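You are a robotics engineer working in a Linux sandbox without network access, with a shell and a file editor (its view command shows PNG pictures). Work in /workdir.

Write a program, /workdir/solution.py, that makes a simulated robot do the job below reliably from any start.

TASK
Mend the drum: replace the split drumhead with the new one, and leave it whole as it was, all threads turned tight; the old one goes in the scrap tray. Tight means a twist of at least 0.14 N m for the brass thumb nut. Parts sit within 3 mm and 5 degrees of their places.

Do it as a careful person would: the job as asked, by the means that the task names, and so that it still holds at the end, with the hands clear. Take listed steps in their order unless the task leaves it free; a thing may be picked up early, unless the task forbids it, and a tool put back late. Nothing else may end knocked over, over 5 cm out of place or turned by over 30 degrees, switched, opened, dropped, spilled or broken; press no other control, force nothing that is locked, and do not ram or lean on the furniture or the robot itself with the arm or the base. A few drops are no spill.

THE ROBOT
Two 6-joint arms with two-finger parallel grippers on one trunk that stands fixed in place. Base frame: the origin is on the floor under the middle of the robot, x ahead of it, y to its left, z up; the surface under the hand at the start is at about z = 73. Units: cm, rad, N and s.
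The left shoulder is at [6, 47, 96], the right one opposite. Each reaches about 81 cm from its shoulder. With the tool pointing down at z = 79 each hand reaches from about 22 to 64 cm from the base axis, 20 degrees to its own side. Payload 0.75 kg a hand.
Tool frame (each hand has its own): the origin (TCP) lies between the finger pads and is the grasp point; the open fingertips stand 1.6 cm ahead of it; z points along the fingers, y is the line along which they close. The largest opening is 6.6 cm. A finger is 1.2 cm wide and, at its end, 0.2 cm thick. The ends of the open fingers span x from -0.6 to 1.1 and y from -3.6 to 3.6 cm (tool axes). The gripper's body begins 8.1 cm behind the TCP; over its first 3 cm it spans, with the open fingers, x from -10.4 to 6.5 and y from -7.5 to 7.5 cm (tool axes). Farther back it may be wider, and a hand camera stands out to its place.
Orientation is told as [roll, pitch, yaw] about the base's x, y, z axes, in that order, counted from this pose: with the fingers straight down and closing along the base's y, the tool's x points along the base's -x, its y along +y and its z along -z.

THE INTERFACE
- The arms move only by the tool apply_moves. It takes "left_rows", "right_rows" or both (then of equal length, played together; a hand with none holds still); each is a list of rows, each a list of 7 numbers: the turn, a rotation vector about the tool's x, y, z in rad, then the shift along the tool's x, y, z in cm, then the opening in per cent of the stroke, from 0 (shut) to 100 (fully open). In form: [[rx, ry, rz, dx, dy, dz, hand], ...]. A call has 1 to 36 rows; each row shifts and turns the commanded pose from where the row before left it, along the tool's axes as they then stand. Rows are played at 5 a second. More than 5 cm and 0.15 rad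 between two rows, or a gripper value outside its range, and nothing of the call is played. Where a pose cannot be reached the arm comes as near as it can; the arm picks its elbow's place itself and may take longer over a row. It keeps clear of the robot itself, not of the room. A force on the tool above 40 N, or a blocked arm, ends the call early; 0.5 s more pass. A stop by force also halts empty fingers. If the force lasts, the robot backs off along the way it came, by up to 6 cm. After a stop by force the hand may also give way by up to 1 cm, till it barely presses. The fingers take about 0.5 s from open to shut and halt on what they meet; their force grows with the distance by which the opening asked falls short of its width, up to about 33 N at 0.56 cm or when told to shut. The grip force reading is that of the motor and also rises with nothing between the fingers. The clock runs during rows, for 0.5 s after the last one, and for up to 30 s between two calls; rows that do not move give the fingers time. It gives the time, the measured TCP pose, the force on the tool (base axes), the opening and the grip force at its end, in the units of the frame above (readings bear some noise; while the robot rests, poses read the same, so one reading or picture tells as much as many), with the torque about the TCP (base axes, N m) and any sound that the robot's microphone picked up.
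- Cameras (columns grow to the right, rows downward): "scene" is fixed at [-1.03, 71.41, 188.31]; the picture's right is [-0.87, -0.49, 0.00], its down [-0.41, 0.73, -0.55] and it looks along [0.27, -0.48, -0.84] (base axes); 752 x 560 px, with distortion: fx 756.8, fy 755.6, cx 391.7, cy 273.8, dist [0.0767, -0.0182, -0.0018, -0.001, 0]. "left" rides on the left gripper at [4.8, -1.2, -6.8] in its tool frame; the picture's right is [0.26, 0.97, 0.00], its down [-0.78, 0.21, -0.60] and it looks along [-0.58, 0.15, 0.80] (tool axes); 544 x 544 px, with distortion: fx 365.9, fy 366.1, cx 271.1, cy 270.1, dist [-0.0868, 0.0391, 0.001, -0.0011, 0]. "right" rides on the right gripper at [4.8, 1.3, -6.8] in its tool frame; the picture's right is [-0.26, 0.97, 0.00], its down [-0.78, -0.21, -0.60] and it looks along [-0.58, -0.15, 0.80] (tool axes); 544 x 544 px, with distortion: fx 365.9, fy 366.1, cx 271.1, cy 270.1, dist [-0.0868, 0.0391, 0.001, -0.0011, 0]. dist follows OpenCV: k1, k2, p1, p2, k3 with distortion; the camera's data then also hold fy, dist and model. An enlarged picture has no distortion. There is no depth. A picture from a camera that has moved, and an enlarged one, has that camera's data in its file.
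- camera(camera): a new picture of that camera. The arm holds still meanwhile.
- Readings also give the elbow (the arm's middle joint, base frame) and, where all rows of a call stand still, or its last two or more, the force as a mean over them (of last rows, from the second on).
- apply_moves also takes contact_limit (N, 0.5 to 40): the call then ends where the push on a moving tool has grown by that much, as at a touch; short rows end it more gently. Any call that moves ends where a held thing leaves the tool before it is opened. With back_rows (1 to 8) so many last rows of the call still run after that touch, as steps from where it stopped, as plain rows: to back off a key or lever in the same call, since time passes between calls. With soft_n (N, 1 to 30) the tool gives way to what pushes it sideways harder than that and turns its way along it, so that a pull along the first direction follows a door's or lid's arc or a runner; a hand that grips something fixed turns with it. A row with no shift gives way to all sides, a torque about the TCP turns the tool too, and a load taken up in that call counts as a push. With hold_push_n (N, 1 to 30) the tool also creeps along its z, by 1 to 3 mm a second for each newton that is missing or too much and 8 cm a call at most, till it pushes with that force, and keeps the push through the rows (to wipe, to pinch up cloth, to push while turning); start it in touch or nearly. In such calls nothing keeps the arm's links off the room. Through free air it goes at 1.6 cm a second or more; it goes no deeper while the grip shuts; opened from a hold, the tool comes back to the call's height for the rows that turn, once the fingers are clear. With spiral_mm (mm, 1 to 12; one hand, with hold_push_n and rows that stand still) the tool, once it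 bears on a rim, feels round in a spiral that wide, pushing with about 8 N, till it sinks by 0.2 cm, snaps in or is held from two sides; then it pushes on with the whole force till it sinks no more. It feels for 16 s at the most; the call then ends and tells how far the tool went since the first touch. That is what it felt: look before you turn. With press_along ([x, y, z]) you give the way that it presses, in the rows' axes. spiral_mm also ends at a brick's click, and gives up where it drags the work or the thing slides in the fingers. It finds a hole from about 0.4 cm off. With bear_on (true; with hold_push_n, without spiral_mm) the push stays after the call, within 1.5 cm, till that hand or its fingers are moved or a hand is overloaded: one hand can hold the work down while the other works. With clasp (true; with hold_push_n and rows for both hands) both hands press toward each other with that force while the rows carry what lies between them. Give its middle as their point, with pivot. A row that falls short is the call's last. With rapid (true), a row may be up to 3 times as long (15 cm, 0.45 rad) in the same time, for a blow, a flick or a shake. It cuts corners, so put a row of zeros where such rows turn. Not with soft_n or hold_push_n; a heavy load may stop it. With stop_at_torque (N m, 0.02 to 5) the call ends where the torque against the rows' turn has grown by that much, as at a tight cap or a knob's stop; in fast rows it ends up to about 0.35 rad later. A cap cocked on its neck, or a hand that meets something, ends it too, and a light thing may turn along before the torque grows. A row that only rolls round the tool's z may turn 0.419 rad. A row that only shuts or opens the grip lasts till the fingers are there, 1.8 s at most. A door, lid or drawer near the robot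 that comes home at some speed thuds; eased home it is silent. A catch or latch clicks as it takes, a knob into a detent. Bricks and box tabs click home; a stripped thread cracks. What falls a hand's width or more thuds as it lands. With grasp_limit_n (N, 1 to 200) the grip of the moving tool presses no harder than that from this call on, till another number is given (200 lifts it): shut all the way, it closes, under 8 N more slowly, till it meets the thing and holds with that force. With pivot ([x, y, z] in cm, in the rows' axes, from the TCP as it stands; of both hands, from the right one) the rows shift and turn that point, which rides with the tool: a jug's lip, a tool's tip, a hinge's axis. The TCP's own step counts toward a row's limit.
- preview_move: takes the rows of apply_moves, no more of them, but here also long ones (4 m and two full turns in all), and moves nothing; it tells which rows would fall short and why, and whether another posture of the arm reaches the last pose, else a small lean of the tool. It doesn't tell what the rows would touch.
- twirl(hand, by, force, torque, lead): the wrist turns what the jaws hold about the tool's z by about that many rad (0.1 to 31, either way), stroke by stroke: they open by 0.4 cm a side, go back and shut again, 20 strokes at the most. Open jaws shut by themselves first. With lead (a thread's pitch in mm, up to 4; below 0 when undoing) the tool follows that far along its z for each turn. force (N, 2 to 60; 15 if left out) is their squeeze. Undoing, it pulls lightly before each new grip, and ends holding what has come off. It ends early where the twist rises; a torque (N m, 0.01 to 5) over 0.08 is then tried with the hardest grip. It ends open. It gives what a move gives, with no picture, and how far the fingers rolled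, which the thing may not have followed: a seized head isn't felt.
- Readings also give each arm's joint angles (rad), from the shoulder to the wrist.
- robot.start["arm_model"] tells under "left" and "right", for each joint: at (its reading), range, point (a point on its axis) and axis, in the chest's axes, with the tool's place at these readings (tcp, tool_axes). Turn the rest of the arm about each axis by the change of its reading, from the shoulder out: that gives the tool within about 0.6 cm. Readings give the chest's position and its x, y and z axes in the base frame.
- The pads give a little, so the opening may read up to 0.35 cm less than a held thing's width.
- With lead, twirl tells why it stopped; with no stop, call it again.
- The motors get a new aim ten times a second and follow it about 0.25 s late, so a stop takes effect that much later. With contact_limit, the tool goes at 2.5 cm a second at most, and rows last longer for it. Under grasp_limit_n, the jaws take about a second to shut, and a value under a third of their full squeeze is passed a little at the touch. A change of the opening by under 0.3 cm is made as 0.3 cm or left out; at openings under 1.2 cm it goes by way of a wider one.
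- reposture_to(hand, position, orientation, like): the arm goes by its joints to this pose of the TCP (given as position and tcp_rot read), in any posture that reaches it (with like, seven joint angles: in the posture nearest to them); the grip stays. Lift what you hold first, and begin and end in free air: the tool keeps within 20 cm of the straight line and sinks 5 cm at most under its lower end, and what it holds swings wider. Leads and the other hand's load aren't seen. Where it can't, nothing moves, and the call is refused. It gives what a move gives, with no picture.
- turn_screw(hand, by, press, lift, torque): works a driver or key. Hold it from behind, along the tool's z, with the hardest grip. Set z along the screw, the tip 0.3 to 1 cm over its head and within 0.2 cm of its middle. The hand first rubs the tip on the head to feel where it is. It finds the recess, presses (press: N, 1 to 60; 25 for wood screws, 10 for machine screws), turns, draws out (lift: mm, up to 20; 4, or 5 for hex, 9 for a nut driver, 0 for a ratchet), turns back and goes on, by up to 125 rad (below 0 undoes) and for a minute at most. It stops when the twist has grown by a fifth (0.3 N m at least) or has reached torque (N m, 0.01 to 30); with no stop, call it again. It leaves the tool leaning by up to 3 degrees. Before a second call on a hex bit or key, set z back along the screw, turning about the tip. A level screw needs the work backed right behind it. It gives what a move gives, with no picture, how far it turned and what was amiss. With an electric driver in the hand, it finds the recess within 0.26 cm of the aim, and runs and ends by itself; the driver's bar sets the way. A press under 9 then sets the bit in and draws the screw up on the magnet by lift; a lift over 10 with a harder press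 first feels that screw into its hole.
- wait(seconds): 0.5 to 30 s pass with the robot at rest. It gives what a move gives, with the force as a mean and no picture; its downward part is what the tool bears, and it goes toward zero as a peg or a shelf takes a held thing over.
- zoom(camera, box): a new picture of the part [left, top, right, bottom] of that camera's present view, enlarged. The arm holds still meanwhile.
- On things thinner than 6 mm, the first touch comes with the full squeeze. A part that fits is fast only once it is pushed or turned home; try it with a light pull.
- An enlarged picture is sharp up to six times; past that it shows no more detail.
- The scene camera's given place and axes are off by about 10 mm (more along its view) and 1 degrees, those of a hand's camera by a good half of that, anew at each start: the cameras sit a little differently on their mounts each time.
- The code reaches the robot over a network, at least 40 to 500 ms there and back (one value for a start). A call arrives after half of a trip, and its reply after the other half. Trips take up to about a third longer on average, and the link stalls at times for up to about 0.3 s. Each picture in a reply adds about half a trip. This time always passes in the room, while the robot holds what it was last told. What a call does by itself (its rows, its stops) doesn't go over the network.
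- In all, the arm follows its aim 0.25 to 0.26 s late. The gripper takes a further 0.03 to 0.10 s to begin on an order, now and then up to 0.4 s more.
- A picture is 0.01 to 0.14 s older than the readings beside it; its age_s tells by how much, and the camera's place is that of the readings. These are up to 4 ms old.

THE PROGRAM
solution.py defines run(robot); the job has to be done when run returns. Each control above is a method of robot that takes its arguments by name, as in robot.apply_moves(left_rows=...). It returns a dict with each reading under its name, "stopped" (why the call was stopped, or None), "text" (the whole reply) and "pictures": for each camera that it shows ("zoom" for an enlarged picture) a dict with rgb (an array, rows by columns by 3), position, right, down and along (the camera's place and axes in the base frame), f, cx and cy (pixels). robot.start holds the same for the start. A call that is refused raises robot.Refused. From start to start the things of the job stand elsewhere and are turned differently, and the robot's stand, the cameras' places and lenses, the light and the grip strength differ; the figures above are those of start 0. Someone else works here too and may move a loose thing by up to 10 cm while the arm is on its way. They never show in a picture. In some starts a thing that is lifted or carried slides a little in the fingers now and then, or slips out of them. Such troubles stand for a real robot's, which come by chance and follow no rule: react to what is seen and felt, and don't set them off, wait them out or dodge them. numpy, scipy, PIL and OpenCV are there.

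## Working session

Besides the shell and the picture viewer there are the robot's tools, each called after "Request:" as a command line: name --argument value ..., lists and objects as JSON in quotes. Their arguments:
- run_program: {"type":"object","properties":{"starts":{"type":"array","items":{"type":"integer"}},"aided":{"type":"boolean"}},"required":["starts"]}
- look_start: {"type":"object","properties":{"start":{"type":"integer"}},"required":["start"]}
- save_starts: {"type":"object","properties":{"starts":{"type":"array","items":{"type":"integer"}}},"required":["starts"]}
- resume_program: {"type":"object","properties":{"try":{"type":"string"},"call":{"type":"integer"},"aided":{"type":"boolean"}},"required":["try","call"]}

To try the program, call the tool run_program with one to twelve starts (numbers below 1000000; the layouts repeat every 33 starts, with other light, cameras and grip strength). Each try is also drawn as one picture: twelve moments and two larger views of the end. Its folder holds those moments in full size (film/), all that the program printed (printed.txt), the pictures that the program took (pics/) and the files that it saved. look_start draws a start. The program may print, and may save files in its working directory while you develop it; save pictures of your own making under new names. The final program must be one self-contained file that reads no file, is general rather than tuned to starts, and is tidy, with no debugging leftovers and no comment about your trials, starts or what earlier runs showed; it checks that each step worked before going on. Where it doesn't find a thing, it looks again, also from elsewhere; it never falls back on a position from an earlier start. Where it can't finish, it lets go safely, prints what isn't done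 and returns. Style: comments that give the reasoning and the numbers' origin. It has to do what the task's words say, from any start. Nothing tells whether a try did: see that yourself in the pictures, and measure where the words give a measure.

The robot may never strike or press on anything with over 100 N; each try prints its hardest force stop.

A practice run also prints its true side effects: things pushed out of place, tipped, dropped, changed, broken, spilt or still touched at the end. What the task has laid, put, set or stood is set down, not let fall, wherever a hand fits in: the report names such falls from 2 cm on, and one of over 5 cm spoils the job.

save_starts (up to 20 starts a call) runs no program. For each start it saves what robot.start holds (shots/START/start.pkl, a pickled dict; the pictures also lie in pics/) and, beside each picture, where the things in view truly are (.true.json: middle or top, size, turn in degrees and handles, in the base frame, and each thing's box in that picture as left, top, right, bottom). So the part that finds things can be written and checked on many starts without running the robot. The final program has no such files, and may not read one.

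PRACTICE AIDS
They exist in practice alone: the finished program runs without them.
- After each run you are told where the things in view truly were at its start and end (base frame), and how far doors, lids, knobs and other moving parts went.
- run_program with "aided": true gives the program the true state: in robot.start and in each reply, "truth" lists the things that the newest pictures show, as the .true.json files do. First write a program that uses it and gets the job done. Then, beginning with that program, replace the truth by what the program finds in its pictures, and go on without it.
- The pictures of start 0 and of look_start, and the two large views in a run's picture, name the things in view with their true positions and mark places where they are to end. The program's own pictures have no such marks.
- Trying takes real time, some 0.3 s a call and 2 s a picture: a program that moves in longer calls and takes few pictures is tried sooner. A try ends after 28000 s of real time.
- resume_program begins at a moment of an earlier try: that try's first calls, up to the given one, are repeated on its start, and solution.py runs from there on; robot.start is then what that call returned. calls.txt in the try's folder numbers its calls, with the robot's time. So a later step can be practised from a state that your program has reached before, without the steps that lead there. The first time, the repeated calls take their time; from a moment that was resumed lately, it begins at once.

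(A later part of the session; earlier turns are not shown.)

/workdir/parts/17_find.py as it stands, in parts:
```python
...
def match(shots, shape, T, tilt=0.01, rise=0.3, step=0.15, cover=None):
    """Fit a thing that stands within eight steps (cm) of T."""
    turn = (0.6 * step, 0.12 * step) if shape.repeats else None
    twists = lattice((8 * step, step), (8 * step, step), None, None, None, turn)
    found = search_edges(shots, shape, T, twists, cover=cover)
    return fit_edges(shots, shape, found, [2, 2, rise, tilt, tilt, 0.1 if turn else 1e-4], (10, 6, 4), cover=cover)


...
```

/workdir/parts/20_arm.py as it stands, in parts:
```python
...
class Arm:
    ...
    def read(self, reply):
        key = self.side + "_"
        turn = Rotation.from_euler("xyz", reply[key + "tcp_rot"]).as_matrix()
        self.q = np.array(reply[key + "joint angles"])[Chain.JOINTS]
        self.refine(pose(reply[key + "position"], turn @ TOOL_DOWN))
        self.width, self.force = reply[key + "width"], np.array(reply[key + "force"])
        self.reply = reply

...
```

```bash
cd /workdir && for s in 65 68; do grep -A25 "retrieve" runs/063_start$s/log.txt | grep "spot\|see nut\|stray" | cut -c1-200; grep "^stood" runs/063_start$s/log.txt | cut -c1-100; done
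```

```text
[223] spot [38.18  56.998 73.   ] [array([30.71 , 57.354, 73.   ])]
[225] see nut [array([1.59, 0.  , 0.  ]), array([1.85, 3.14, 0.  ])] [1.85 3.14 0.  ] [31.01 57.71 73.  ] [31.7, 57.2, 74.2] y-120.0 t180
stray grip left 3.141592653589793 0 5.145833897426316 0.7 3.141592653589793 2.02 [32.0, 57.3, 77.1] y-120.0 t178
stray carried 2.02
stray set [42. 55. 73.] 1.741592653589793
[227] spot [42. 55. 73.] [array([42.358, 54.359, 73.   ])]
[229] see nut [array([1.38, 0.  , 0.  ]), array([1.45, 3.14, 0.  ])] [1.81 1.57 2.62] [42.34 54.78 73.  ] [43.6, 53.8, 74.1] y61.0 t90
stood [ 38.021 -56.165  73.   ] [37.1, -56.7, 74.2] y121.0 t0
stood [ 40.266 -51.056  73.   ] [39.3, -51.6, 74.2] y161.0 t0
stood [38.18  56.998 73.   ] [38.9, 56.4, 74.2] y-89.0 t0
stood [40.089 52.139 73.   ] [40.7, 51.5, 74.2] y-98.0 t0
stood [ 42.971 -57.997  73.   ] [42.0, -58.6, 74.2] y31.0 t0
stood [ 46.041 -53.052  73.   ] [45.1, -53.6, 74.2] y38.0 t0
stood [ 39.002 -55.147  73.   ] [38.0, -55.7, 74.2] y122.0 t0
[229] spot [ 34.225 -66.154  73.   ] [array([ 37.518, -71.377,  73.   ])]
[231] see nut [array([1.6, 0. , 0. ]), array([1.86, 3.14, 0.  ])] [1.86 3.14 0.  ] [ 38.06 -72.03  73.  ] None
stray grip right 3.141592653589793 0 3.2788505021115633 0.7 3.141592653589793 2.07 [38.3, -71.7, 77.1] y-83.0 t180
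stray carried 2.07
stray set [ 48. -49.  73.] 1.741592653589793
[233] spot [ 48. -49.  73.] [array([ 47.838, -50.111,  73.   ])]
[235] see nut [array([1.46, 0.  , 0.  ]), array([1.48, 3.14, 0.  ])] [1.85 1.57 1.57] [ 48.23 -49.68  73.  ] [48.5, -50.2, 74.1] y176.0 t90
stray grip right 1.5707963267948966 1.5707963267948966 1.5707963267948966 0.7 0 2.04 [48.5, -50.2, 76.7] y178.0 t90
stood [ 34.225 -66.154  73.   ] [34.5, -65.9, 74.2] y137.0 t0
stood [ 33.099 -61.034  73.   ] [33.4, -60.8, 74.2] y145.0 t0
stood [ 32.003 -71.003  73.   ] [32.4, -70.8, 74.2] y126.0 t0
stood [ 38.151 -70.082  73.   ] [38.5, -69.8, 74.2] y137.0 t0
stood [ 38.903 -63.067  73.   ] [39.2, -62.9, 74.2] y146.0 t0
stood [ 43.065 -67.081  73.   ] [43.4, -66.8, 74.2] y170.0 t0
```

Request:
run_program --starts '[69,70,71,72,73,74,75,76,77,78,79,63]' --aided true

```text
start 69: the program ran to its end; ended at 2653 s after 1593 calls; force stops 0; side effects: none; picture: runs/064_start69/film.png
truly, at the start (base frame, cm): blue drum shell middle [44.1, -7.5, 76.2], turned -86.0 degrees; drum hoop middle [44.1, -7.5, 79.0], turned -86.0 degrees; new drumhead middle [37.9, -32.6, 77.5], turned -115.0 degrees; brass thumb nut middle [49.9, -16.1, 79.5], turned -86.0 degrees; brass thumb nut middle [54.4, -6.8, 79.5], turned -86.0 degrees; brass thumb nut middle [48.6, 1.8, 79.5], turned -86.0 degrees; brass thumb nut middle [38.2, 1.1, 79.5], turned -86.0 degrees; brass thumb nut middle [33.7, -8.2, 79.5], turned -86.0 degrees; brass thumb nut middle [39.5, -16.9, 79.5], turned -86.0 degrees; split drumhead middle [44.1, -7.5, 78.0], turned -86.0 degrees; drum scrap top [38.0, 30.3, 73.4], turned -92.0 degrees; scrap tray middle [38.0, 30.3, 74.4], turned -92.0 degrees
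truly, at the end (base frame, cm): blue drum shell middle [44.4, -7.6, 76.2], turned -89.0 degrees; drum hoop middle [44.4, -7.6, 78.9], turned -89.0 degrees; new drumhead middle [44.4, -7.6, 78.0], turned 22.0 degrees; brass thumb nut middle [49.7, -16.6, 79.5], turned 76.0 degrees; brass thumb nut middle [54.8, -7.5, 79.5], turned -82.0 degrees; brass thumb nut middle [49.5, 1.4, 79.5], turned -84.0 degrees; brass thumb nut middle [39.1, 1.3, 79.5], turned 135.0 degrees; brass thumb nut middle [34.0, -7.7, 79.5], turned 91.0 degrees; brass thumb nut middle [39.3, -16.7, 79.5], turned -77.0 degrees; split drumhead middle [38.6, 28.7, 74.1], turned 171.0 degrees; drum scrap top [38.0, 30.3, 73.4], turned -92.0 degrees; round wooden rest middle [36.7, -36.8, 75.5], turned -114.0 degrees; scrap tray middle [38.0, 30.3, 74.4], turned -92.0 degrees
The drum is mended.

start 70: the program ran to its end; ended at 2634 s after 1609 calls; force stops 0; side effects: none; picture: runs/064_start70/film.png
truly, at the start (base frame, cm): blue drum shell middle [36.6, -9.4, 76.2], turned -71.0 degrees; drum hoop middle [36.6, -9.4, 79.0], turned -71.0 degrees; new drumhead middle [41.8, -38.7, 77.5], turned -112.0 degrees; brass thumb nut middle [44.4, -16.3, 79.5], turned -71.0 degrees; brass thumb nut middle [46.5, -6.1, 79.5], turned -71.0 degrees; brass thumb nut middle [38.7, 0.8, 79.5], turned -71.0 degrees; brass thumb nut middle [28.8, -2.6, 79.5], turned -71.0 degrees; brass thumb nut middle [26.8, -12.8, 79.5], turned -71.0 degrees; brass thumb nut middle [34.6, -19.6, 79.5], turned -71.0 degrees; split drumhead middle [36.6, -9.4, 78.0], turned -71.0 degrees; drum scrap top [54.8, 24.2, 73.4], turned -109.0 degrees
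truly, at the end (base frame, cm): blue drum shell middle [37.1, -10.2, 76.2], turned -76.0 degrees; drum hoop middle [37.1, -10.1, 78.9], turned -76.0 degrees; new drumhead middle [37.1, -10.1, 78.0], turned -61.0 degrees; brass thumb nut middle [44.3, -17.7, 79.5], turned -27.0 degrees; brass thumb nut middle [47.2, -7.7, 79.5], turned -35.0 degrees; brass thumb nut middle [39.9, -0.2, 79.5], turned -144.0 degrees; brass thumb nut middle [29.8, -2.7, 79.5], turned 168.0 degrees; brass thumb nut middle [27.0, -12.7, 79.5], turned 137.0 degrees; brass thumb nut middle [34.2, -20.2, 79.5], turned -45.0 degrees; split drumhead middle [56.4, 24.6, 74.1], turned 74.0 degrees; drum scrap top [54.8, 24.2, 73.4], turned -109.0 degrees; round wooden rest middle [41.8, -38.7, 75.5], turned -112.0 degrees
The drum is mended.

start 71: the program ran to its end; ended at 3295 s after 1924 calls; force stops 0; side effects: none; picture: runs/064_start71/film.png
truly, at the start (base frame, cm): blue drum shell middle [43.4, -0.6, 76.2], turned -70.0 degrees; drum hoop middle [43.4, -0.6, 79.0], turned -70.0 degrees; new drumhead middle [45.7, -33.0, 77.5], turned -79.0 degrees; brass thumb nut middle [51.4, -7.3, 79.5], turned -70.0 degrees; brass thumb nut middle [53.2, 3.0, 79.5], turned -70.0 degrees; brass thumb nut middle [45.3, 9.7, 79.5], turned -70.0 degrees; brass thumb nut middle [35.5, 6.1, 79.5], turned -70.0 degrees; brass thumb nut middle [33.7, -4.1, 79.5], turned -70.0 degrees; brass thumb nut middle [41.6, -10.8, 79.5], turned -70.0 degrees; split drumhead middle [43.4, -0.6, 78.0], turned -70.0 degrees; drum scrap top [42.7, 30.6, 73.4], turned -64.0 degrees; scrap tray middle [42.7, 30.6, 74.4], turned -64.0 degrees
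truly, at the end (base frame, cm): blue drum shell middle [43.9, -1.3, 76.2], turned -75.0 degrees; drum hoop middle [43.9, -1.3, 78.9], turned -75.0 degrees; new drumhead middle [43.9, -1.2, 78.0], turned 4.0 degrees; brass thumb nut middle [51.3, -8.7, 79.5], turned -100.0 degrees; brass thumb nut middle [54.0, 1.4, 79.5], turned -60.0 degrees; brass thumb nut middle [46.6, 8.7, 79.5], turned -55.0 degrees; brass thumb nut middle [36.6, 6.0, 79.5], turned 177.0 degrees; brass thumb nut middle [33.9, -4.0, 79.5], turned -30.0 degrees; brass thumb nut middle [41.2, -11.4, 79.5], turned -62.0 degrees; split drumhead middle [43.2, 29.2, 74.1], turned -123.0 degrees; drum scrap top [42.7, 30.6, 73.4], turned -64.0 degrees; round wooden rest middle [45.7, -33.0, 75.5], turned -79.0 degrees; scrap tray middle [42.7, 30.6, 74.4], turned -64.0 degrees
The drum is mended.

start 72: the program ran to its end; ended at 2406 s after 1677 calls; force stops 0; side effects: none; picture: runs/064_start72/film.png
truly, at the start (base frame, cm): blue drum shell middle [39.8, -9.4, 76.2], turned -113.0 degrees; drum hoop middle [39.8, -9.4, 79.0], turned -113.0 degrees; new drumhead middle [45.0, -38.2, 77.5], turned -72.0 degrees; brass thumb nut middle [41.1, -19.8, 79.5], turned -113.0 degrees; brass thumb nut middle [49.4, -13.5, 79.5], turned -113.0 degrees; brass thumb nut middle [48.1, -3.2, 79.5], turned -113.0 degrees; brass thumb nut middle [38.5, 0.9, 79.5], turned -113.0 degrees; brass thumb nut middle [30.2, -5.4, 79.5], turned -113.0 degrees; brass thumb nut middle [31.5, -15.7, 79.5], turned -113.0 degrees; split drumhead middle [39.8, -9.4, 78.0], turned -113.0 degrees; drum scrap top [39.5, 26.1, 73.4], turned -81.0 degrees; scrap tray middle [39.5, 26.1, 74.4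], turned -81.0 degrees; drum leaflet middle [71.6, -18.9, 86.3], turned -76.0 degrees
truly, at the end (base frame, cm): blue drum shell middle [39.5, -9.1, 76.2], turned -108.0 degrees; drum hoop middle [39.6, -9.0, 78.9], turned -108.0 degrees; new drumhead middle [39.6, -9.0, 78.0], turned -75.0 degrees; brass thumb nut middle [41.6, -19.3, 79.5], turned -66.0 degrees; brass thumb nut middle [49.4, -12.4, 79.5], turned -49.0 degrees; brass thumb nut middle [47.3, -2.2, 79.5], turned -172.0 degrees; brass thumb nut middle [37.4, 1.1, 79.5], turned 156.0 degrees; brass thumb nut middle [29.6, -5.8, 79.5], turned 99.0 degrees; brass thumb nut middle [31.7, -16.0, 79.5], turned -46.0 degrees; split drumhead middle [39.5, 24.3, 74.1], turned -82.0 degrees; drum scrap top [39.5, 26.0, 73.4], turned -81.0 degrees; round wooden rest middle [45.0, -38.2, 75.5], turned -72.0 degrees; scrap tray middle [39.5, 26.0, 74.4], turned -81.0 degrees
The drum is mended.

start 73: the program ran to its end; ended at 2732 s after 1579 calls; force stops 0; side effects: none; picture: runs/064_start73/film.png
truly, at the start (base frame, cm): blue drum shell middle [41.8, -7.2, 76.2], turned -54.0 degrees; drum hoop middle [41.8, -7.2, 79.0], turned -54.0 degrees; new drumhead middle [44.8, -36.9, 77.5], turned -97.0 degrees; brass thumb nut middle [51.3, -11.4, 79.5], turned -54.0 degrees; brass thumb nut middle [50.2, -1.0, 79.5], turned -54.0 degrees; brass thumb nut middle [40.7, 3.2, 79.5], turned -54.0 degrees; brass thumb nut middle [32.3, -2.9, 79.5], turned -54.0 degrees; brass thumb nut middle [33.4, -13.3, 79.5], turned -54.0 degrees; brass thumb nut middle [42.9, -17.5, 79.5], turned -54.0 degrees; split drumhead middle [41.8, -7.2, 78.0], turned -54.0 degrees; drum scrap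 top [53.7, 26.8, 73.4], turned -105.0 degrees; drum leaflet middle [75.6, -15.7, 86.3], turned -97.0 degrees
truly, at the end (base frame, cm): blue drum shell middle [28.4, -15.4, 76.2], turned -175.0 degrees; drum hoop middle [28.4, -15.5, 78.9], turned -175.0 degrees; new drumhead middle [28.3, -15.5, 78.0], turned 127.0 degrees; brass thumb nut middle [19.9, -21.4, 79.5], turned -117.0 degrees; brass thumb nut middle [29.3, -25.8, 79.5], turned -99.0 degrees; brass thumb nut middle [37.8, -19.8, 79.5], turned 95.0 degrees; brass thumb nut middle [36.8, -9.4, 79.5], turned 46.0 degrees; brass thumb nut middle [27.4, -5.1, 79.5], turned -23.0 degrees; brass thumb nut middle [18.9, -11.1, 79.5], turned -174.0 degrees; split drumhead middle [53.2, 26.7, 74.1], turned 99.0 degrees; drum scrap top [53.7, 26.8, 73.4], turned -105.0 degrees; round wooden rest middle [44.8, -36.9, 75.5], turned -97.0 degrees
Stopped: the drum could not be brought where it was needed. Not done: tighten the nuts; put the drum back in its place; clear the hands.

start 74: the program ran to its end; ended at 2250 s after 1541 calls; force stops 0; side effects: none; picture: runs/064_start74/film.png
truly, at the start (base frame, cm): blue drum shell middle [39.5, -15.7, 76.2], turned -63.0 degrees; drum hoop middle [39.5, -15.7, 79.0], turned -63.0 degrees; new drumhead middle [41.2, -45.0, 77.5], turned -115.0 degrees; brass thumb nut middle [48.2, -21.4, 79.5], turned -63.0 degrees; brass thumb nut middle [48.8, -11.1, 79.5], turned -63.0 degrees; brass thumb nut middle [40.1, -5.3, 79.5], turned -63.0 degrees; brass thumb nut middle [30.8, -10.0, 79.5], turned -63.0 degrees; brass thumb nut middle [30.2, -20.4, 79.5], turned -63.0 degrees; brass thumb nut middle [38.9, -26.1, 79.5], turned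 -63.0 degrees; split drumhead middle [39.5, -15.7, 78.0], turned -63.0 degrees; drum scrap top [34.9, 19.8, 73.4], turned -91.0 degrees; scrap tray middle [34.9, 19.8, 74.4], turned -91.0 degrees; drum leaflet middle [70.5, -27.3, 86.3], turned -92.0 degrees
truly, at the end (base frame, cm): blue drum shell middle [39.5, -15.9, 76.2], turned -63.0 degrees; drum hoop middle [39.5, -15.8, 78.9], turned -63.0 degrees; new drumhead middle [39.5, -15.8, 78.0], turned -132.0 degrees; brass thumb nut middle [48.2, -21.6, 79.5], turned -74.0 degrees; brass thumb nut middle [48.7, -11.2, 79.5], turned -73.0 degrees; brass thumb nut middle [40.0, -5.5, 79.5], turned -74.0 degrees; brass thumb nut middle [30.7, -10.3, 79.5], turned -154.0 degrees; brass thumb nut middle [30.2, -20.6, 79.5], turned -40.0 degrees; brass thumb nut middle [38.9, -26.3, 79.5], turned 126.0 degrees; split drumhead middle [34.3, 18.2, 74.1], turned -44.0 degrees; drum scrap top [34.9, 19.8, 73.4], turned -91.0 degrees; round wooden rest middle [41.2, -45.0, 75.5], turned -115.0 degrees; scrap tray middle [34.9, 19.8, 74.4], turned -91.0 degrees
The drum is mended.

start 75: the program ran to its end; ended at 3065 s after 1791 calls; force stops 0; side effects: none; picture: runs/064_start75/film.png
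truly, at the start (base frame, cm): blue drum shell middle [40.2, -2.8, 76.2], turned -136.0 degrees; drum hoop middle [40.2, -2.8, 79.0], turned -136.0 degrees; new drumhead middle [39.4, -34.8, 77.5], turned -59.0 degrees; brass thumb nut middle [37.4, -12.8, 79.5], turned -136.0 degrees; brass thumb nut middle [47.4, -10.2, 79.5], turned -136.0 degrees; brass thumb nut middle [50.2, -0.2, 79.5], turned -136.0 degrees; brass thumb nut middle [43.0, 7.2, 79.5], turned -136.0 degrees; brass thumb nut middle [32.9, 4.6, 79.5], turned -136.0 degrees; brass thumb nut middle [30.1, -5.4, 79.5], turned -136.0 degrees; split drumhead middle [40.2, -2.8, 78.0], turned -136.0 degrees; scrap tray middle [41.6, 31.0, 74.4], turned -120.0 degrees; drum leaflet middle [72.1, 5.5, 86.3], turned -89.0 degrees
truly, at the end (base frame, cm): blue drum shell middle [39.9, -2.9, 76.2], turned -135.0 degrees; drum hoop middle [40.0, -2.9, 78.9], turned -135.0 degrees; new drumhead middle [40.0, -2.9, 78.0], turned 30.0 degrees; brass thumb nut middle [37.2, -13.0, 79.5], turned 81.0 degrees; brass thumb nut middle [47.3, -10.3, 79.5], turned -156.0 degrees; brass thumb nut middle [50.0, -0.2, 79.5], turned -149.0 degrees; brass thumb nut middle [42.6, 7.1, 79.5], turned 111.0 degrees; brass thumb nut middle [32.6, 4.5, 79.5], turned -11.0 degrees; brass thumb nut middle [29.9, -5.6, 79.5], turned -86.0 degrees; split drumhead middle [41.6, 30.8, 74.1], turned -84.0 degrees; drum scrap top [41.6, 31.0, 73.4], turned -120.0 degrees; round wooden rest middle [39.4, -34.8, 75.5], turned -59.0 degrees; scrap tray middle [41.6, 31.0, 74.4], turned -120.0 degrees
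The drum is mended.

start 76: the program ran to its end; ended at 2714 s after 1553 calls; force stops 0; side effects: none; picture: runs/064_start76/film.png
truly, at the start (base frame, cm): blue drum shell middle [43.9, -16.4, 76.2], turned -85.0 degrees; drum hoop middle [43.9, -16.4, 79.0], turned -85.0 degrees; new drumhead middle [40.2, -39.5, 77.5], turned -81.0 degrees; brass thumb nut middle [49.9, -24.9, 79.5], turned -85.0 degrees; brass thumb nut middle [54.3, -15.5, 79.5], turned -85.0 degrees; brass thumb nut middle [48.3, -7.0, 79.5], turned -85.0 degrees; brass thumb nut middle [37.9, -7.9, 79.5], turned -85.0 degrees; brass thumb nut middle [33.6, -17.4, 79.5], turned -85.0 degrees; brass thumb nut middle [39.6, -25.9, 79.5], turned -85.0 degrees; split drumhead middle [43.9, -16.4, 78.0], turned -85.0 degrees; drum scrap top [40.1, 11.5, 73.4], turned -66.0 degrees; scrap tray middle [40.1, 11.5, 74.4], turned -66.0 degrees
truly, at the end (base frame, cm): blue drum shell middle [43.8, -16.1, 76.2], turned -83.0 degrees; drum hoop middle [43.8, -16.0, 78.9], turned -83.0 degrees; new drumhead middle [43.8, -16.0, 78.0], turned -30.0 degrees; brass thumb nut middle [50.0, -24.4, 79.5], turned -117.0 degrees; brass thumb nut middle [54.1, -14.8, 79.5], turned -120.0 degrees; brass thumb nut middle [47.8, -6.5, 79.5], turned -109.0 degrees; brass thumb nut middle [37.5, -7.8, 79.5], turned -160.0 degrees; brass thumb nut middle [33.4, -17.4, 79.5], turned -31.0 degrees; brass thumb nut middle [39.7, -25.7, 79.5], turned 154.0 degrees; split drumhead middle [42.1, 12.1, 74.1], turned -167.0 degrees; drum scrap top [40.1, 11.4, 73.4], turned -66.0 degrees; round wooden rest middle [38.3, -43.5, 75.5], turned -73.0 degrees
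The drum is mended.

start 77: the program ran to its end; ended at 3332 s after 1848 calls; force stops 0; side effects: none; picture: runs/064_start77/film.png
truly, at the start (base frame, cm): blue drum shell middle [47.5, -3.8, 76.2], turned -132.0 degrees; drum hoop middle [47.5, -3.8, 79.0], turned -132.0 degrees; new drumhead middle [47.0, -32.1, 77.5], turned -92.0 degrees; brass thumb nut middle [45.4, -14.0, 79.5], turned -132.0 degrees; brass thumb nut middle [55.3, -10.8, 79.5], turned -132.0 degrees; brass thumb nut middle [57.4, -0.6, 79.5], turned -132.0 degrees; brass thumb nut middle [49.6, 6.3, 79.5], turned -132.0 degrees; brass thumb nut middle [39.8, 3.1, 79.5], turned -132.0 degrees; brass thumb nut middle [37.6, -7.1, 79.5], turned -132.0 degrees; split drumhead middle [47.5, -3.8, 78.0], turned -132.0 degrees; drum scrap top [55.7, 29.8, 73.4], turned -92.0 degrees
truly, at the end (base frame, cm): blue drum shell middle [47.5, -3.5, 76.2], turned -134.0 degrees; drum hoop middle [47.6, -3.4, 78.9], turned -134.0 degrees; new drumhead middle [47.6, -3.4, 78.0], turned -149.0 degrees; brass thumb nut middle [45.0, -13.6, 79.5], turned -151.0 degrees; brass thumb nut middle [55.0, -10.7, 79.5], turned -89.0 degrees; brass thumb nut middle [57.5, -0.6, 79.5], turned -155.0 degrees; brass thumb nut middle [50.0, 6.6, 79.5], turned 98.0 degrees; brass thumb nut middle [40.0, 3.8, 79.5], turned 34.0 degrees; brass thumb nut middle [37.5, -6.3, 79.5], turned 102.0 degrees; split drumhead middle [55.8, 29.9, 74.1], turned -2.0 degrees; drum scrap top [55.7, 29.8, 73.4], turned -92.0 degrees; round wooden rest middle [47.0, -32.1, 75.5], turned -92.0 degrees
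The drum is mended.

start 78: the program ran to its end; ended at 1825 s after 1021 calls; force stops 5, the hardest at 52 N; side effects: drum nut is still touched; picture: runs/064_start78/film.png
truly, at the start (base frame, cm): blue drum shell middle [42.6, -2.4, 76.2], turned -99.0 degrees; drum hoop middle [42.6, -2.4, 79.0], turned -99.0 degrees; new drumhead middle [40.1, -32.0, 77.5], turned -53.0 degrees; brass thumb nut middle [46.3, -12.1, 79.5], turned -99.0 degrees; brass thumb nut middle [52.8, -4.0, 79.5], turned -99.0 degrees; brass thumb nut middle [49.1, 5.7, 79.5], turned -99.0 degrees; brass thumb nut middle [38.9, 7.4, 79.5], turned -99.0 degrees; brass thumb nut middle [32.3, -0.7, 79.5], turned -99.0 degrees; brass thumb nut middle [36.0, -10.4, 79.5], turned -99.0 degrees; split drumhead middle [42.6, -2.4, 78.0], turned -99.0 degrees; drum scrap top [46.7, 29.1, 73.4], turned -109.0 degrees; scrap tray middle [46.7, 29.1, 74.4], turned -109.0 degrees
truly, at the end (base frame, cm): blue drum shell middle [29.2, 23.1, 77.3], turned -108.0 degrees; drum hoop middle [28.2, 23.0, 79.9], turned -108.0 degrees; new drumhead middle [28.5, 23.1, 79.0], turned -114.0 degrees; brass thumb nut middle [30.0, 12.8, 80.9], turned 141.0 degrees; brass thumb nut middle [35.6, 29.8, 83.0], turned 179.0 degrees; brass thumb nut middle [26.1, 33.2, 80.6], turned -159.0 degrees; brass thumb nut middle [18.8, 26.5, 77.7], turned 100.0 degrees; brass thumb nut middle [38.4, -57.9, 74.2], turned 147.0 degrees; split drumhead middle [48.2, 30.5, 74.1], turned 94.0 degrees; drum scrap top [46.7, 29.3, 73.4], turned -110.0 degrees; round wooden rest middle [40.1, -32.0, 75.5], turned -53.0 degrees; scrap tray middle [46.7, 29.3, 74.4], turned -110.0 degrees
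Stopped: the drum is not to be seen. Not done: put the nuts back; tighten the nuts; put the drum back in its place; clear the hands.

start 79: the program ran to its end; ended at 2322 s after 1642 calls; force stops 0; side effects: none; picture: runs/064_start79/film.png
truly, at the start (base frame, cm): blue drum shell middle [46.5, -12.4, 76.2], turned -87.0 degrees; drum hoop middle [46.5, -12.4, 79.0], turned -87.0 degrees; new drumhead middle [36.4, -37.1, 77.5], turned -117.0 degrees; brass thumb nut middle [52.2, -21.1, 79.5], turned -87.0 degrees; brass thumb nut middle [56.9, -11.8, 79.5], turned -87.0 degrees; brass thumb nut middle [51.2, -3.1, 79.5], turned -87.0 degrees; brass thumb nut middle [40.8, -3.7, 79.5], turned -87.0 degrees; brass thumb nut middle [36.1, -13.0, 79.5], turned -87.0 degrees; brass thumb nut middle [41.8, -21.7, 79.5], turned -87.0 degrees; split drumhead middle [46.5, -12.4, 78.0], turned -87.0 degrees; drum scrap top [47.2, 28.1, 73.4], turned -87.0 degrees; round wooden rest middle [36.4, -37.1, 75.5], turned -117.0 degrees; scrap tray middle [47.2, 28.1, 74.4], turned -87.0 degrees
truly, at the end (base frame, cm): blue drum shell middle [45.9, -12.0, 76.2], turned -83.0 degrees; drum hoop middle [45.9, -12.0, 78.9], turned -83.0 degrees; new drumhead middle [45.9, -12.0, 78.0], turned -82.0 degrees; brass thumb nut middle [52.1, -20.3, 79.5], turned 42.0 degrees; brass thumb nut middle [56.2, -10.8, 79.5], turned -37.0 degrees; brass thumb nut middle [50.0, -2.4, 79.5], turned -150.0 degrees; brass thumb nut middle [39.6, -3.7, 79.5], turned 149.0 degrees; brass thumb nut middle [35.5, -13.2, 79.5], turned 163.0 degrees; brass thumb nut middle [41.8, -21.6, 79.5], turned -36.0 degrees; split drumhead middle [47.4, 28.2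, 74.1], turned 36.0 degrees; drum scrap top [47.2, 28.1, 73.4], turned -87.0 degrees; round wooden rest middle [36.4, -37.1, 75.5], turned -117.0 degrees; scrap tray middle [47.2, 28.1, 74.4], turned -87.0 degrees
The drum is mended.

start 63: the program ran to its end; ended at 3139 s after 1682 calls; force stops 0; side effects: none; picture: runs/064_start63/film.png
truly, at the start (base frame, cm): blue drum shell middle [50.6, -10.1, 76.2], turned -128.0 degrees; drum hoop middle [50.6, -10.1, 79.0], turned -128.0 degrees; new drumhead middle [44.0, -43.4, 77.5], turned -105.0 degrees; brass thumb nut middle [49.2, -20.4, 79.5], turned -128.0 degrees; brass thumb nut middle [58.8, -16.5, 79.5], turned -128.0 degrees; brass thumb nut middle [60.3, -6.2, 79.5], turned -128.0 degrees; brass thumb nut middle [52.1, 0.2, 79.5], turned -128.0 degrees; brass thumb nut middle [42.5, -3.7, 79.5], turned -128.0 degrees; brass thumb nut middle [41.0, -14.0, 79.5], turned -128.0 degrees; split drumhead middle [50.6, -10.1, 78.0], turned -128.0 degrees; drum scrap top [50.0, 20.5, 73.4], turned -74.0 degrees; scrap tray middle [50.0, 20.5, 74.4], turned -74.0 degrees
truly, at the end (base frame, cm): blue drum shell middle [50.6, -9.3, 76.2], turned -131.0 degrees; drum hoop middle [50.7, -9.3, 78.9], turned -131.0 degrees; new drumhead middle [50.7, -9.3, 78.0], turned -48.0 degrees; brass thumb nut middle [48.7, -19.5, 79.5], turned -84.0 degrees; brass thumb nut middle [58.5, -16.1, 79.5], turned -75.0 degrees; brass thumb nut middle [60.4, -5.9, 79.5], turned 178.0 degrees; brass thumb nut middle [52.5, 0.9, 79.5], turned 92.0 degrees; brass thumb nut middle [42.7, -2.5, 79.5], turned 166.0 degrees; brass thumb nut middle [40.8, -12.7, 79.5], turned -92.0 degrees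; split drumhead middle [51.6, 20.9, 74.1], turned -51.0 degrees; drum scrap top [50.0, 20.5, 73.4], turned -74.0 degrees; round wooden rest middle [44.0, -43.4, 75.5], turned -105.0 degrees
The drum is mended.
```

```bash
cd /workdir && tac runs/064_start78/log.txt | awk '/#### nut on/{c++} {print} c==1{exit}' | tac | grep -v settled | sed 's/drum hoop/H/; s/rum shell/S/; s/drumhead/D/' | cut -c1-230 | head -90
```

```text
#### nut on 2 left 1749.7
go right [ 24. -42. 108.] rise 0 1 14.3
go left [37.881 55.912 78.95 ] rise 0 1 2.3
[215] close 0.93 109 [ 0.011 -0.006 -0.177 -0.     0.001 -0.   ]
[216] close 0.91 108 [ 0.027 -0.017 -0.239 -0.001  0.001  0.   ]
fetched 2.06 [38.3, 55.8, 77.1] y-61.0 t0
[217] held [0.88, 0.89] 108 [ 0.119 -0.     2.537] -> [ 0.08  -0.     2.531]
go left [38.054  6.849 85.23 ] rise 3 3 1.2
[218] held [0.93, 0.94] 108 [ 0.08  -0.     2.531] -> [ 0.082 -0.003  2.523]
[219] ear 1.0 73 [ 0.024 -0.113 -0.103  0.    -0.    -0.011]
[220] stud 0.93 28 [-0.035  0.053  0.   ]
   call 1001 apply_moves | None | the left tool went since the first touch: [-0.97, -0.01, -0.41]
sunk left [0. 0.] [-0.02  -0.011] h [1.124 0.596] [ 0.082 -0.003  2.523]
[221] close 0.54 48 [ 0.89   0.421 -0.01   0.     0.     0.101]
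on? None [37.2, 6.5, 80.1] y-36.0 t0  [44.5, -0.9, 76.2] y-76.0 t0
go left [38.142  6.924 85.23 ] rise 3 3 -0.7
[222] held [0.42, 0.56] 108 [ 0.082 -0.003  2.523] -> [-0.016  0.024  2.612]
go left [35.75   1.841 97.884] rise 0 1 2.0
[223] locate drum 0.31 133 [-7.029 -7.236 -0.044  0.001  0.001 -0.469]
go left [ 26.942   1.883 105.999] rise 0 1 13.0
   call 1008 apply_moves | stopped in row 3 (left hand): the force on the tool passed its limit at 40 N (the readings are from after the stop); the commanded pose is now the measured one | stopped in row 3 (left hand): the force o
[224] locate drum 0.35 111 [-7.352 -5.827 -0.     0.001  0.    -0.488]
go left [ 24.  42. 108.] rise 0 1 12.3
   call 1010 apply_moves | stopped in row 4 (left hand): the force on the tool passed its limit at 40 N (the readings are from after the stop); the commanded pose is now the measured one | stopped in row 4 (left hand): the force o
go right [ 33.446  -9.145 107.228] rise 0 1 21.9
[225] locate drum 0.3 237 [26.581 -0.045  0.247 -0.002 -0.007  0.461]
go right [ 24. -42. 108.] rise 0 1 21.4
go left [ 35.656  10.747 111.176] rise 0 1 12.2
   call 1014 apply_moves | stopped in row 5 (left hand): the force on the tool passed its limit at 40 N (the readings are from after the stop); the commanded pose is now the measured one | stopped in row 5 (left hand): the force o
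[226] locate drum 0.31 209 [-7.946 18.167  0.063  0.001 -0.004 -0.03 ]
go left [35.147 11.8   80.569] rise 3 3 3.6
   call 1016 apply_moves | stopped in row 11 (left hand): the force on the tool passed its limit at 52 N (the readings are from after the stop); the commanded pose is now the measured one | stopped in row 11 (left hand): the force
   call 1017 apply_moves | stopped in row 12 (left hand): the force on the tool passed its limit at 40 N (the readings are from after the stop); the commanded pose is now the measured one | stopped in row 12 (left hand): the force
go left [ 24.  42. 108.] rise 0 1 15.6
go right [ 24. -42. 108.] rise 0 1 22.5
```

```bash
cd /workdir && tail -48 runs/064_start73/log.txt | grep -v settled | sed 's/drum hoop/H/; s/rum shell/S/; s/drumhead/D/' | cut -c1-200; grep "^bench" runs/064_start73/log.txt; grep "^bring\|#### round\|#### tighten\|^along" runs/064_start73/log.txt | cut -c1-170 | tail -24
```

```text
go right [ 22.568 -19.878  97.042] rise 0 1 1.2
[358] locate drum 0.87 446 [-0.059 -0.119 -0.161  0.01   0.005  0.005]
shift [-13.854   0.798   0.      0.      0.      0.9  ] S [28.4, -15.4, 76.2] y-175.0 t0
go right [ 20.887 -17.529  84.551] rise 0 1 -0.7
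   call 1537 apply_moves | None | right hand out of reach, approached as far as the arm can: row 20 (row 20: the arm would meet the robot's body; short by 0.6 cm and 0.122 rad)
[359] close 0.88 177 [ 0.055  0.101 -0.095 -0.001  0.001 -0.005]
   call 1539 apply_moves | None | right hand out of reach, approached as far as the arm can: row 4 (row 4: the arm would meet the robot's body; short by 0.7 cm and 0.035 rad)
   call 1540 apply_moves | None | right hand out of reach, approached as far as the arm can: row 1 (row 1: the arm would meet the robot's body; short by 2.3 cm and 0.017 rad)
   call 1541 apply_moves | None | right hand out of reach, approached as far as the arm can: row 1 (row 1: the arm would meet the robot's body; short by 2.2 cm and 0.017 rad)
   call 1542 apply_moves | None | right hand out of reach, approached as far as the arm can: row 1 (row 1: the arm would meet the robot's body; short by 2.2 cm and 0.017 rad)
   call 1543 apply_moves | None | right hand out of reach, approached as far as the arm can: row 1 (row 1: the arm would meet the robot's body; short by 2.2 cm and 0.017 rad)
   call 1544 apply_moves | None | right hand out of reach, approached as far as the arm can: row 1 (row 1: the arm would meet the robot's body; short by 2.3 cm and 0.017 rad)
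   call 1545 apply_moves | None | right hand out of reach, approached as far as the arm can: row 1 (row 1: the arm would meet the robot's body; short by 2.2 cm and 0.017 rad)
wall right 0.0 [-0.111 -0.177 -2.242  0.003 -0.004 -0.018]
go right [ 22.563 -19.864  97.042] rise 0 1 1.4
[360] locate drum 0.88 450 [-0.075 -0.103 -0.141  0.009  0.005  0.006]
shift [-13.833   0.809   0.      0.      0.      0.9  ] S [28.4, -15.4, 76.2] y-175.0 t0
go right [ 20.904 -17.52   84.551] rise 0 1 -0.7
   call 1551 apply_moves | None | right hand out of reach, approached as far as the arm can: row 20 (row 20: the arm would meet the robot's body; short by 0.6 cm and 0.122 rad)
[361] close 0.86 185 [ 0.103  0.102 -0.109 -0.001  0.002 -0.007]
   call 1553 apply_moves | None | right hand out of reach, approached as far as the arm can: row 4 (row 4: the arm would meet the robot's body; short by 0.5 cm and 0.017 rad)
   call 1554 apply_moves | None | right hand out of reach, approached as far as the arm can: row 1 (row 1: the arm would meet the robot's body; short by 2.2 cm and 0.017 rad)
   call 1555 apply_moves | None | right hand out of reach, approached as far as the arm can: row 1 (row 1: the arm would meet the robot's body; short by 2.2 cm and 0.017 rad)
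   call 1556 apply_moves | None | right hand out of reach, approached as far as the arm can: row 1 (row 1: the arm would meet the robot's body; short by 2.1 cm and 0.017 rad)
   call 1557 apply_moves | None | right hand out of reach, approached as far as the arm can: row 1 (row 1: the arm would meet the robot's body; short by 2.2 cm and 0.017 rad)
   call 1558 apply_moves | None | right hand out of reach, approached as far as the arm can: row 1 (row 1: the arm would meet the robot's body; short by 2.1 cm and 0.017 rad)
   call 1559 apply_moves | None | right hand out of reach, approached as far as the arm can: row 1 (row 1: the arm would meet the robot's body; short by 2.1 cm and 0.017 rad)
wall right 0.0 [-0.099 -0.085 -2.03  -0.002 -0.005 -0.023]
go right [ 22.541 -19.881  97.042] rise 0 1 1.3
[362] locate drum 0.87 450 [-0.1   -0.11  -0.14   0.008  0.005  0.006]
shift [-13.836   0.81    0.      0.      0.      0.9  ] S [28.4, -15.4, 76.2] y-175.0 t0
go right [ 20.897 -17.512  84.551] rise 0 1 -0.7
   call 1565 apply_moves | None | right hand out of reach, approached as far as the arm can: row 20 (row 20: the arm would meet the robot's body; short by 0.6 cm and 0.122 rad)
[363] close 0.87 185 [ 0.106  0.17  -0.147 -0.     0.003 -0.004]
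   call 1567 apply_moves | None | right hand out of reach, approached as far as the arm can: row 4 (row 4: the arm would meet the robot's body; short by 0.4 cm and 0.017 rad)
   call 1568 apply_moves | None | right hand out of reach, approached as far as the arm can: row 1 (row 1: the arm would meet the robot's body; short by 2.2 cm and 0.017 rad)
   call 1569 apply_moves | None | right hand out of reach, approached as far as the arm can: row 1 (row 1: the arm would meet the robot's body; short by 2.2 cm and 0.017 rad)
   call 1570 apply_moves | None | right hand out of reach, approached as far as the arm can: row 1 (row 1: the arm would meet the robot's body; short by 2.1 cm and 0.017 rad)
   call 1571 apply_moves | None | right hand out of reach, approached as far as the arm can: row 1 (row 1: the arm would meet the robot's body; short by 2.2 cm and 0.017 rad)
   call 1572 apply_moves | None | right hand out of reach, approached as far as the arm can: row 1 (row 1: the arm would meet the robot's body; short by 2.1 cm and 0.017 rad)
   call 1573 apply_moves | None | right hand out of reach, approached as far as the arm can: row 1 (row 1: the arm would meet the robot's body; short by 2.1 cm and 0.017 rad)
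wall right 0.0 [-0.045  0.007 -2.127 -0.002 -0.002 -0.015]
go right [ 24. -42. 108.] rise 0 1 1.2
go left [ 24.  42. 108.] rise 0 1 22.7
go right [ 24. -42. 108.] rise 0 1 22.5
bench [42.096 -7.008] [ 45.119 -36.705] [54.184 27.226] 21.5 -74.5 65.5
#### tighten 2 right 2087.8
along 1 0.02
#### tighten 2 left 2136.8
along 0 -0.0
#### tighten 0 right 2170.4
along 0 -0.01
#### tighten 3 right 2222.3
along 0 0.11
#### tighten 1 right 2279.0
along 0 -0.04
#### tighten 4 right 2319.8
along 0 -0.42
#### tighten 5 right 2373.7
along 0 -0.01
#### round True
#### tighten 2 right 2418.6
along 0 0.0
#### tighten 3 right 2444.1
along 2 0.16
#### tighten 3 right 2478.6
along 0 0.0
#### tighten 4 left 2508.8
along 2 0.04
bring (np.float64(367.02776924626323), np.float64(40.5), np.float64(-8.0), np.float64(-1.6247137296107024)) [ 28.734 -15.343  73.   ] -2.5247137296106885
```

```bash
cd /workdir && for s in 69 76; do echo == $s; grep "####\|^shift\|^bring\|locate drum\|oden rest" runs/064_start$s/log.txt | grep -c . ; grep -o "####.*\|rum shell \[[^]]*\]\|shell \[[^]]*\]\|oden rest \[[^]]*\]\|^bring" runs/064_start$s/log.txt | awk '/####/{if(last)print "    ",last; print; last=""; next} /rest|bring/{print "  ",$0; next} {last=$0}' | paste -sd' ' | sed 's/#### /\n/g' | cut -c1-150; done
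```

```text
== 69
95
####
look over the table 0 ####
take the nuts off 95.9 
nut 4 right 95.9      rum shell [44.4, -8.0, 76.2] 
nut 3 right 229.2      rum shell [44.3, -7.8, 76.2] 
nut 5 right 351.9      rum shell [44.1, -9.1, 76.2] 
nut 2 right 495.8    bring      rum shell [43.5, -8.5, 76.2] 
nut 0 right 652.7      rum shell [43.1, -9.0, 76.2] 
nut 1 right 798.1      rum shell [42.5, -10.3, 76.2] ####
make room for the hands 918.9 ####
lift the hoop off 922.7      rum shell [42.5, -10.7, 76.2] ####
lay the split head in the scrap tray 947.1    oden rest [37.9, -32.6, 75.5]      rum shell [42.5, -10.7, 76.2] ####
seat the new head 1014.5    oden rest [37.9, -32.5, 75.5]      rum shell [42.5, -10.7, 76.2] ####
put the hoop back 1083.4      rum shell [42.3, -10.6, 76.2] ####
put the nuts back 1174.0 
nut on 1 right 1175.4      rum shell [41.9, -10.9, 76.2] 
nut on 4 right 1328.3      rum shell [41.7, -11.1, 76.2] 
nut on 0 right 1456.4      rum shell [42.6, -12.6, 76.2] 
nut on 5 right 1608.8    bring      rum shell [42.9, -11.2, 76.2] 
nut on 2 right 1765.7      rum shell [42.7, -11.6, 76.2] 
nut on 3 right 1894.6      rum shell [42.7, -11.5, 76.2] ####
tighten the nuts 2042.0 
round False 
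tighten 2 right 2043.5 
tighten 0 right 2096.2 
tighten 3 right 2142.8 
tighten 1 right 2202.6 
tighten 3 right 2243.9 
tighten 4 right 2275.2 
tighten 5 right 2328.1 
round True 
tighten 2 right 2365.6 
tighten 3 right 2391.9 
tighten 4 right 2422.4 
tighten 4 right 2453.7 
tighten 1 right 2479.3 
tighten 1 right 2507.0 
tighten 5 right 2532.3 
tighten 5 right 2562.8 
tighten 0 right 2591.7 ####
put the drum back in its place 2622.4      rum shell [44.4, -7.6, 76.2] ####
clear the hands 2646.8
== 76
79
####
look over the table 0 ####
take the nuts off 99.7 
nut 4 right 99.7      rum shell [44.0, -16.8, 76.2] 
nut 3 right 228.5      rum shell [43.9, -16.3, 76.2] 
nut 2 right 362.9      rum shell [43.5, -16.7, 76.2] 
nut 5 right 498.5      rum shell [42.1, -18.4, 76.2] 
nut 1 right 623.9      rum shell [41.5, -18.8, 76.2] 
nut 0 right 747.7      rum shell [42.2, -20.8, 76.2] ####
make room for the hands 886.9 ####
lift the hoop off 890.9      rum shell [42.3, -21.0, 76.2] ####
lay the split head in the scrap tray 914.9      rum shell [42.3, -21.0, 76.2] ####
seat the new head 992.9    oden rest [40.2, -39.5, 75.5]      rum shell [43.1, -22.3, 76.2] ####
put the hoop back 1056.5      rum shell [43.2, -22.3, 76.2] ####
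put the nuts back 1113.1 
nut on 0 right 1114.6      rum shell [43.1, -24.7, 76.2] 
nut on 1 right 1271.3      rum shell [42.4, -25.5, 76.2] 
nut on 5 right 1425.0      rum shell [42.3, -25.8, 76.2] 
nut on 2 right 1581.3      rum shell [40.9, -25.9, 76.2] 
nut on 4 right 1728.0      rum shell [41.1, -25.6, 76.2] 
nut on 3 right 1900.3      rum shell [40.0, -25.7, 76.2] ####
tighten the nuts 2036.8 
round False 
tighten 0 right 2039.3 
tighten 1 right 2089.9 
tighten 2 right 2141.3 
tighten 3 right 2195.5 
tighten 3 right 2244.0 
tighten 3 right 2283.5 
tighten 4 right 2318.0 
tighten 5 right 2371.0 
round True 
tighten 2 right 2431.8 
tighten 3 right 2470.5 
tighten 1 right 2502.2 
tighten 1 right 2538.0 
tighten 4 right 2564.0 
tighten 0 right 2594.4 
tighten 5 right 2628.9 
tighten 0 right 2655.4 ####
put the drum back in its place 2681.1      rum shell [43.8, -16.1, 76.2] ####
clear the hands 2708.1
```

```bash
cd /workdir && cat > /tmp/st3.py <<'E'
import re,glob,numpy as np,math,sys
W=lambda a:(a+180)%360-180
tot={}
for f in sorted(glob.glob('runs/%s_start*/log.txt'%sys.argv[1])):
    L=open(f).read().split('\n'); prev=None; out=[]; cur=[]; rnd=None; k=None; turn={}
    for l in L:
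        if l.startswith('#### round'): rnd=l.split()[2]; out.append('ROUND')
        m=re.match(r'#### tighten (\d)',l)
        if m: k=m[1]
        m=re.match(r'\s*(jerk|seat (?:True|False)) (\S+) (\S+) (\S+) rel (\S+) shell (\S+)',l)
        if m:
            rel,sh=float(m[5]),float(m[6])
            if m[1]=='jerk' and prev:
                cur.append('%d/%d:%d'%(-W(rel-prev[0]),-W(sh-prev[1]),100*float(m[3])))
                turn[rnd,k]=turn.get((rnd,k),0)-W(rel-prev[0])
            prev=(rel,sh)
        if l.startswith('along'): out.append(k+' '+' '.join(cur)+' | '+l[6:]); cur=[]
    print(f[5:16],[int(v) for (r,k),v in turn.items() if r=='False'],[int(v) for (r,k),v in turn.items() if r=='True'], len(out)-2)
    if f[14:16] in sys.argv[2:]: print('\n'.join('   '+o for o in out))
E
python3 /tmp/st3.py 064 69 73 77
```

```text
064_start63 [13, 42, 51, 28, 2, 38] [19, 10, 0, 1, 0, 14] 17
064_start69 [21, 139, 10, 22, 10, 13] [1, 3, 10, 3, 7, 30] 16
   ROUND
   2 13/0:24 1/0:18 5/5:17 2/11:14 | 0 -0.02
   0 14/0:9 14/0:13 14/1:15 14/0:19 14/0:23 14/0:19 14/0:25 14/0:24 13/1:28 13/1:17 1/11:11 | 0 -0.0
   3 1/0:27 6/2:35 3/1:23 0/0:19 0/7:23 0/2:20 | 2 -0.04
   1 13/0:21 5/0:11 1/1:30 3/12:14 | 0 0.0
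   3 0/0:24 0/7:16 | 0 -0.01
   4 9/3:26 0/3:28 0/0:35 1/10:40 | 0 -0.01
   5 13/0:15 0/10:25 | 0 -0.0
   ROUND
   2 0/0:19 1/4:18 0/13:23 | 0 -0.0
   3 2/6:37 0/2:23 1/1:33 0/8:28 | 0 0.0
   4 1/3:23 1/2:30 0/0:32 0/2:30 1/0:27 | 2 0.03
   4 0/0:20 7/2:28 | 0 -0.01
   1 0/3:24 0/0:19 1/2:27 1/0:20 0/0:18 | 4 -0.0
   1 0/2:25 0/2:26 1/0:28 0/3:27 | 0 0.0
   5 0/3:26 0/0:15 0/0:34 0/0:30 0/0:33 0/0:17 | 3 -0.04
   5 7/1:26 0/0:15 0/0:41 0/0:9 0/0:33 | 0 -0.0
   0 13/0:12 12/0:36 3/0:28 1/0:26 0/4:21 1/0:20 -1/1:32 1/0:27 | 0 0.0
064_start70 [16, 43, 66, 13, 52, 14] [41, 2, 0, 0, 65, 4] 14
064_start71 [10, 5, 26, 19, 56, 37] [0, 1, 41, 4, 1, 24] 18
064_start72 [17, 27, 65, 20, 14, 64] [32, 99, 0, 35, 1, 2] 17
064_start73 [21, 127, 17, 5, 13, 37] [0, 16, 49] 11
   ROUND
   2 10/1:27 7/3:24 2/1:24 1/0:31 0/7:26 1/-1:25 | 1 0.02
   2 0/6:27 | 0 -0.0
   0 13/0:18 14/0:19 13/1:15 14/0:25 15/0:20 14/0:21 1/1:14 10/1:24 14/0:31 9/5:27 10/4:21 | 0 -0.01
   3 4/1:20 10/1:17 1/13:12 1/12:24 1/13:14 | 0 0.11
   1 4/2:23 0/0:25 1/9:26 | 0 -0.04
   4 11/0:28 2/0:27 | 0 -0.42
   5 14/0:7 14/0:-4 9/1:37 0/11:8 | 0 -0.01
   ROUND
   2 0/0:24 0/8:31 | 0 0.0
   3 0/2:27 4/3:32 0/0:20 0/5:30 0/3:14 1/1:22 | 2 0.16
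   3 9/3:26 2/12:18 | 0 0.0
   4 3/1:28 9/3:30 6/6:33 7/4:16 14/0:19 10/0:32 0/1:21 | 2 0.04
064_start74 [18, 51, 97, 11, 3, 62] [0, 44, 0, 0, 22, 24] 14
064_start75 [17, 178, 4, 23, 18, 74] [0, 1, 33, 0, 7, 18] 18
064_start76 [19, 45, 98, 20, 96, 14] [63, 0, 3, 40, 0, 3] 16
064_start77 [19, 30, 10, 6, 10, 7] [10, 13, 0, 7, 12, 1] 21
   ROUND
   2 4/0:19 9/1:28 2/12:16 4/8:15 | 0 0.21
   5 8/0:23 4/0:23 10/2:35 7/1:36 0/0:15 0/0:28 1/-1:27 | 1 0.11
   5 0/11:18 | 0 -0.01
   3 3/0:25 7/3:28 | 0 0.06
   4 5/7:19 1/10:21 | 0 -0.01
   1 4/1:19 1/0:22 3/3:32 1/1:4 0/0:22 0/0:21 | 3 0.1
   1 0/2:14 1/5:18 -1/1:4 | 3 -0.01
   1 1/1:19 0/1:26 0/2:22 0/1:23 | 0 0.0
   0 2/7:21 1/0:23 3/5:23 1/13:20 | 0 -0.0
   ROUND
   0 0/2:22 1/0:35 0/2:24 0/0:20 1/1:34 1/-1:28 | 1 -0.13
   0 7/0:31 | 0 -0.0
   1 7/1:28 1/0:23 1/5:37 1/3:26 0/0:18 2/1:0 0/1:28 | 2 0.0
   1 0/0:18 0/7:31 1/2:20 | 0 -0.0
   2 0/0:10 0/3:33 1/1:22 0/0:24 0/1:22 -1/0:22 | 2 -0.02
   2 -1/2:19 0/0:28 1/0:11 | 1 0.02
   2 0/3:30 | 0 -0.0
   5 1/2:28 4/2:30 0/0:20 1/1:28 0/0:25 | 2 -0.04
   5 0/0:14 0/5:35 1/1:20 | 0 -0.0
   3 1/2:16 1/0:27 0/4:31 1/0:26 0/-1:8 | 4 -0.09
   3 9/3:31 | 0 -0.21
   4 1/1:30 0/9:34 | 0 -0.01
064_start78 [] [] -2
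064_start79 [12, 55, 39, 66, 65, 5] [1, 128, 0, 1, 35, 1] 15
```

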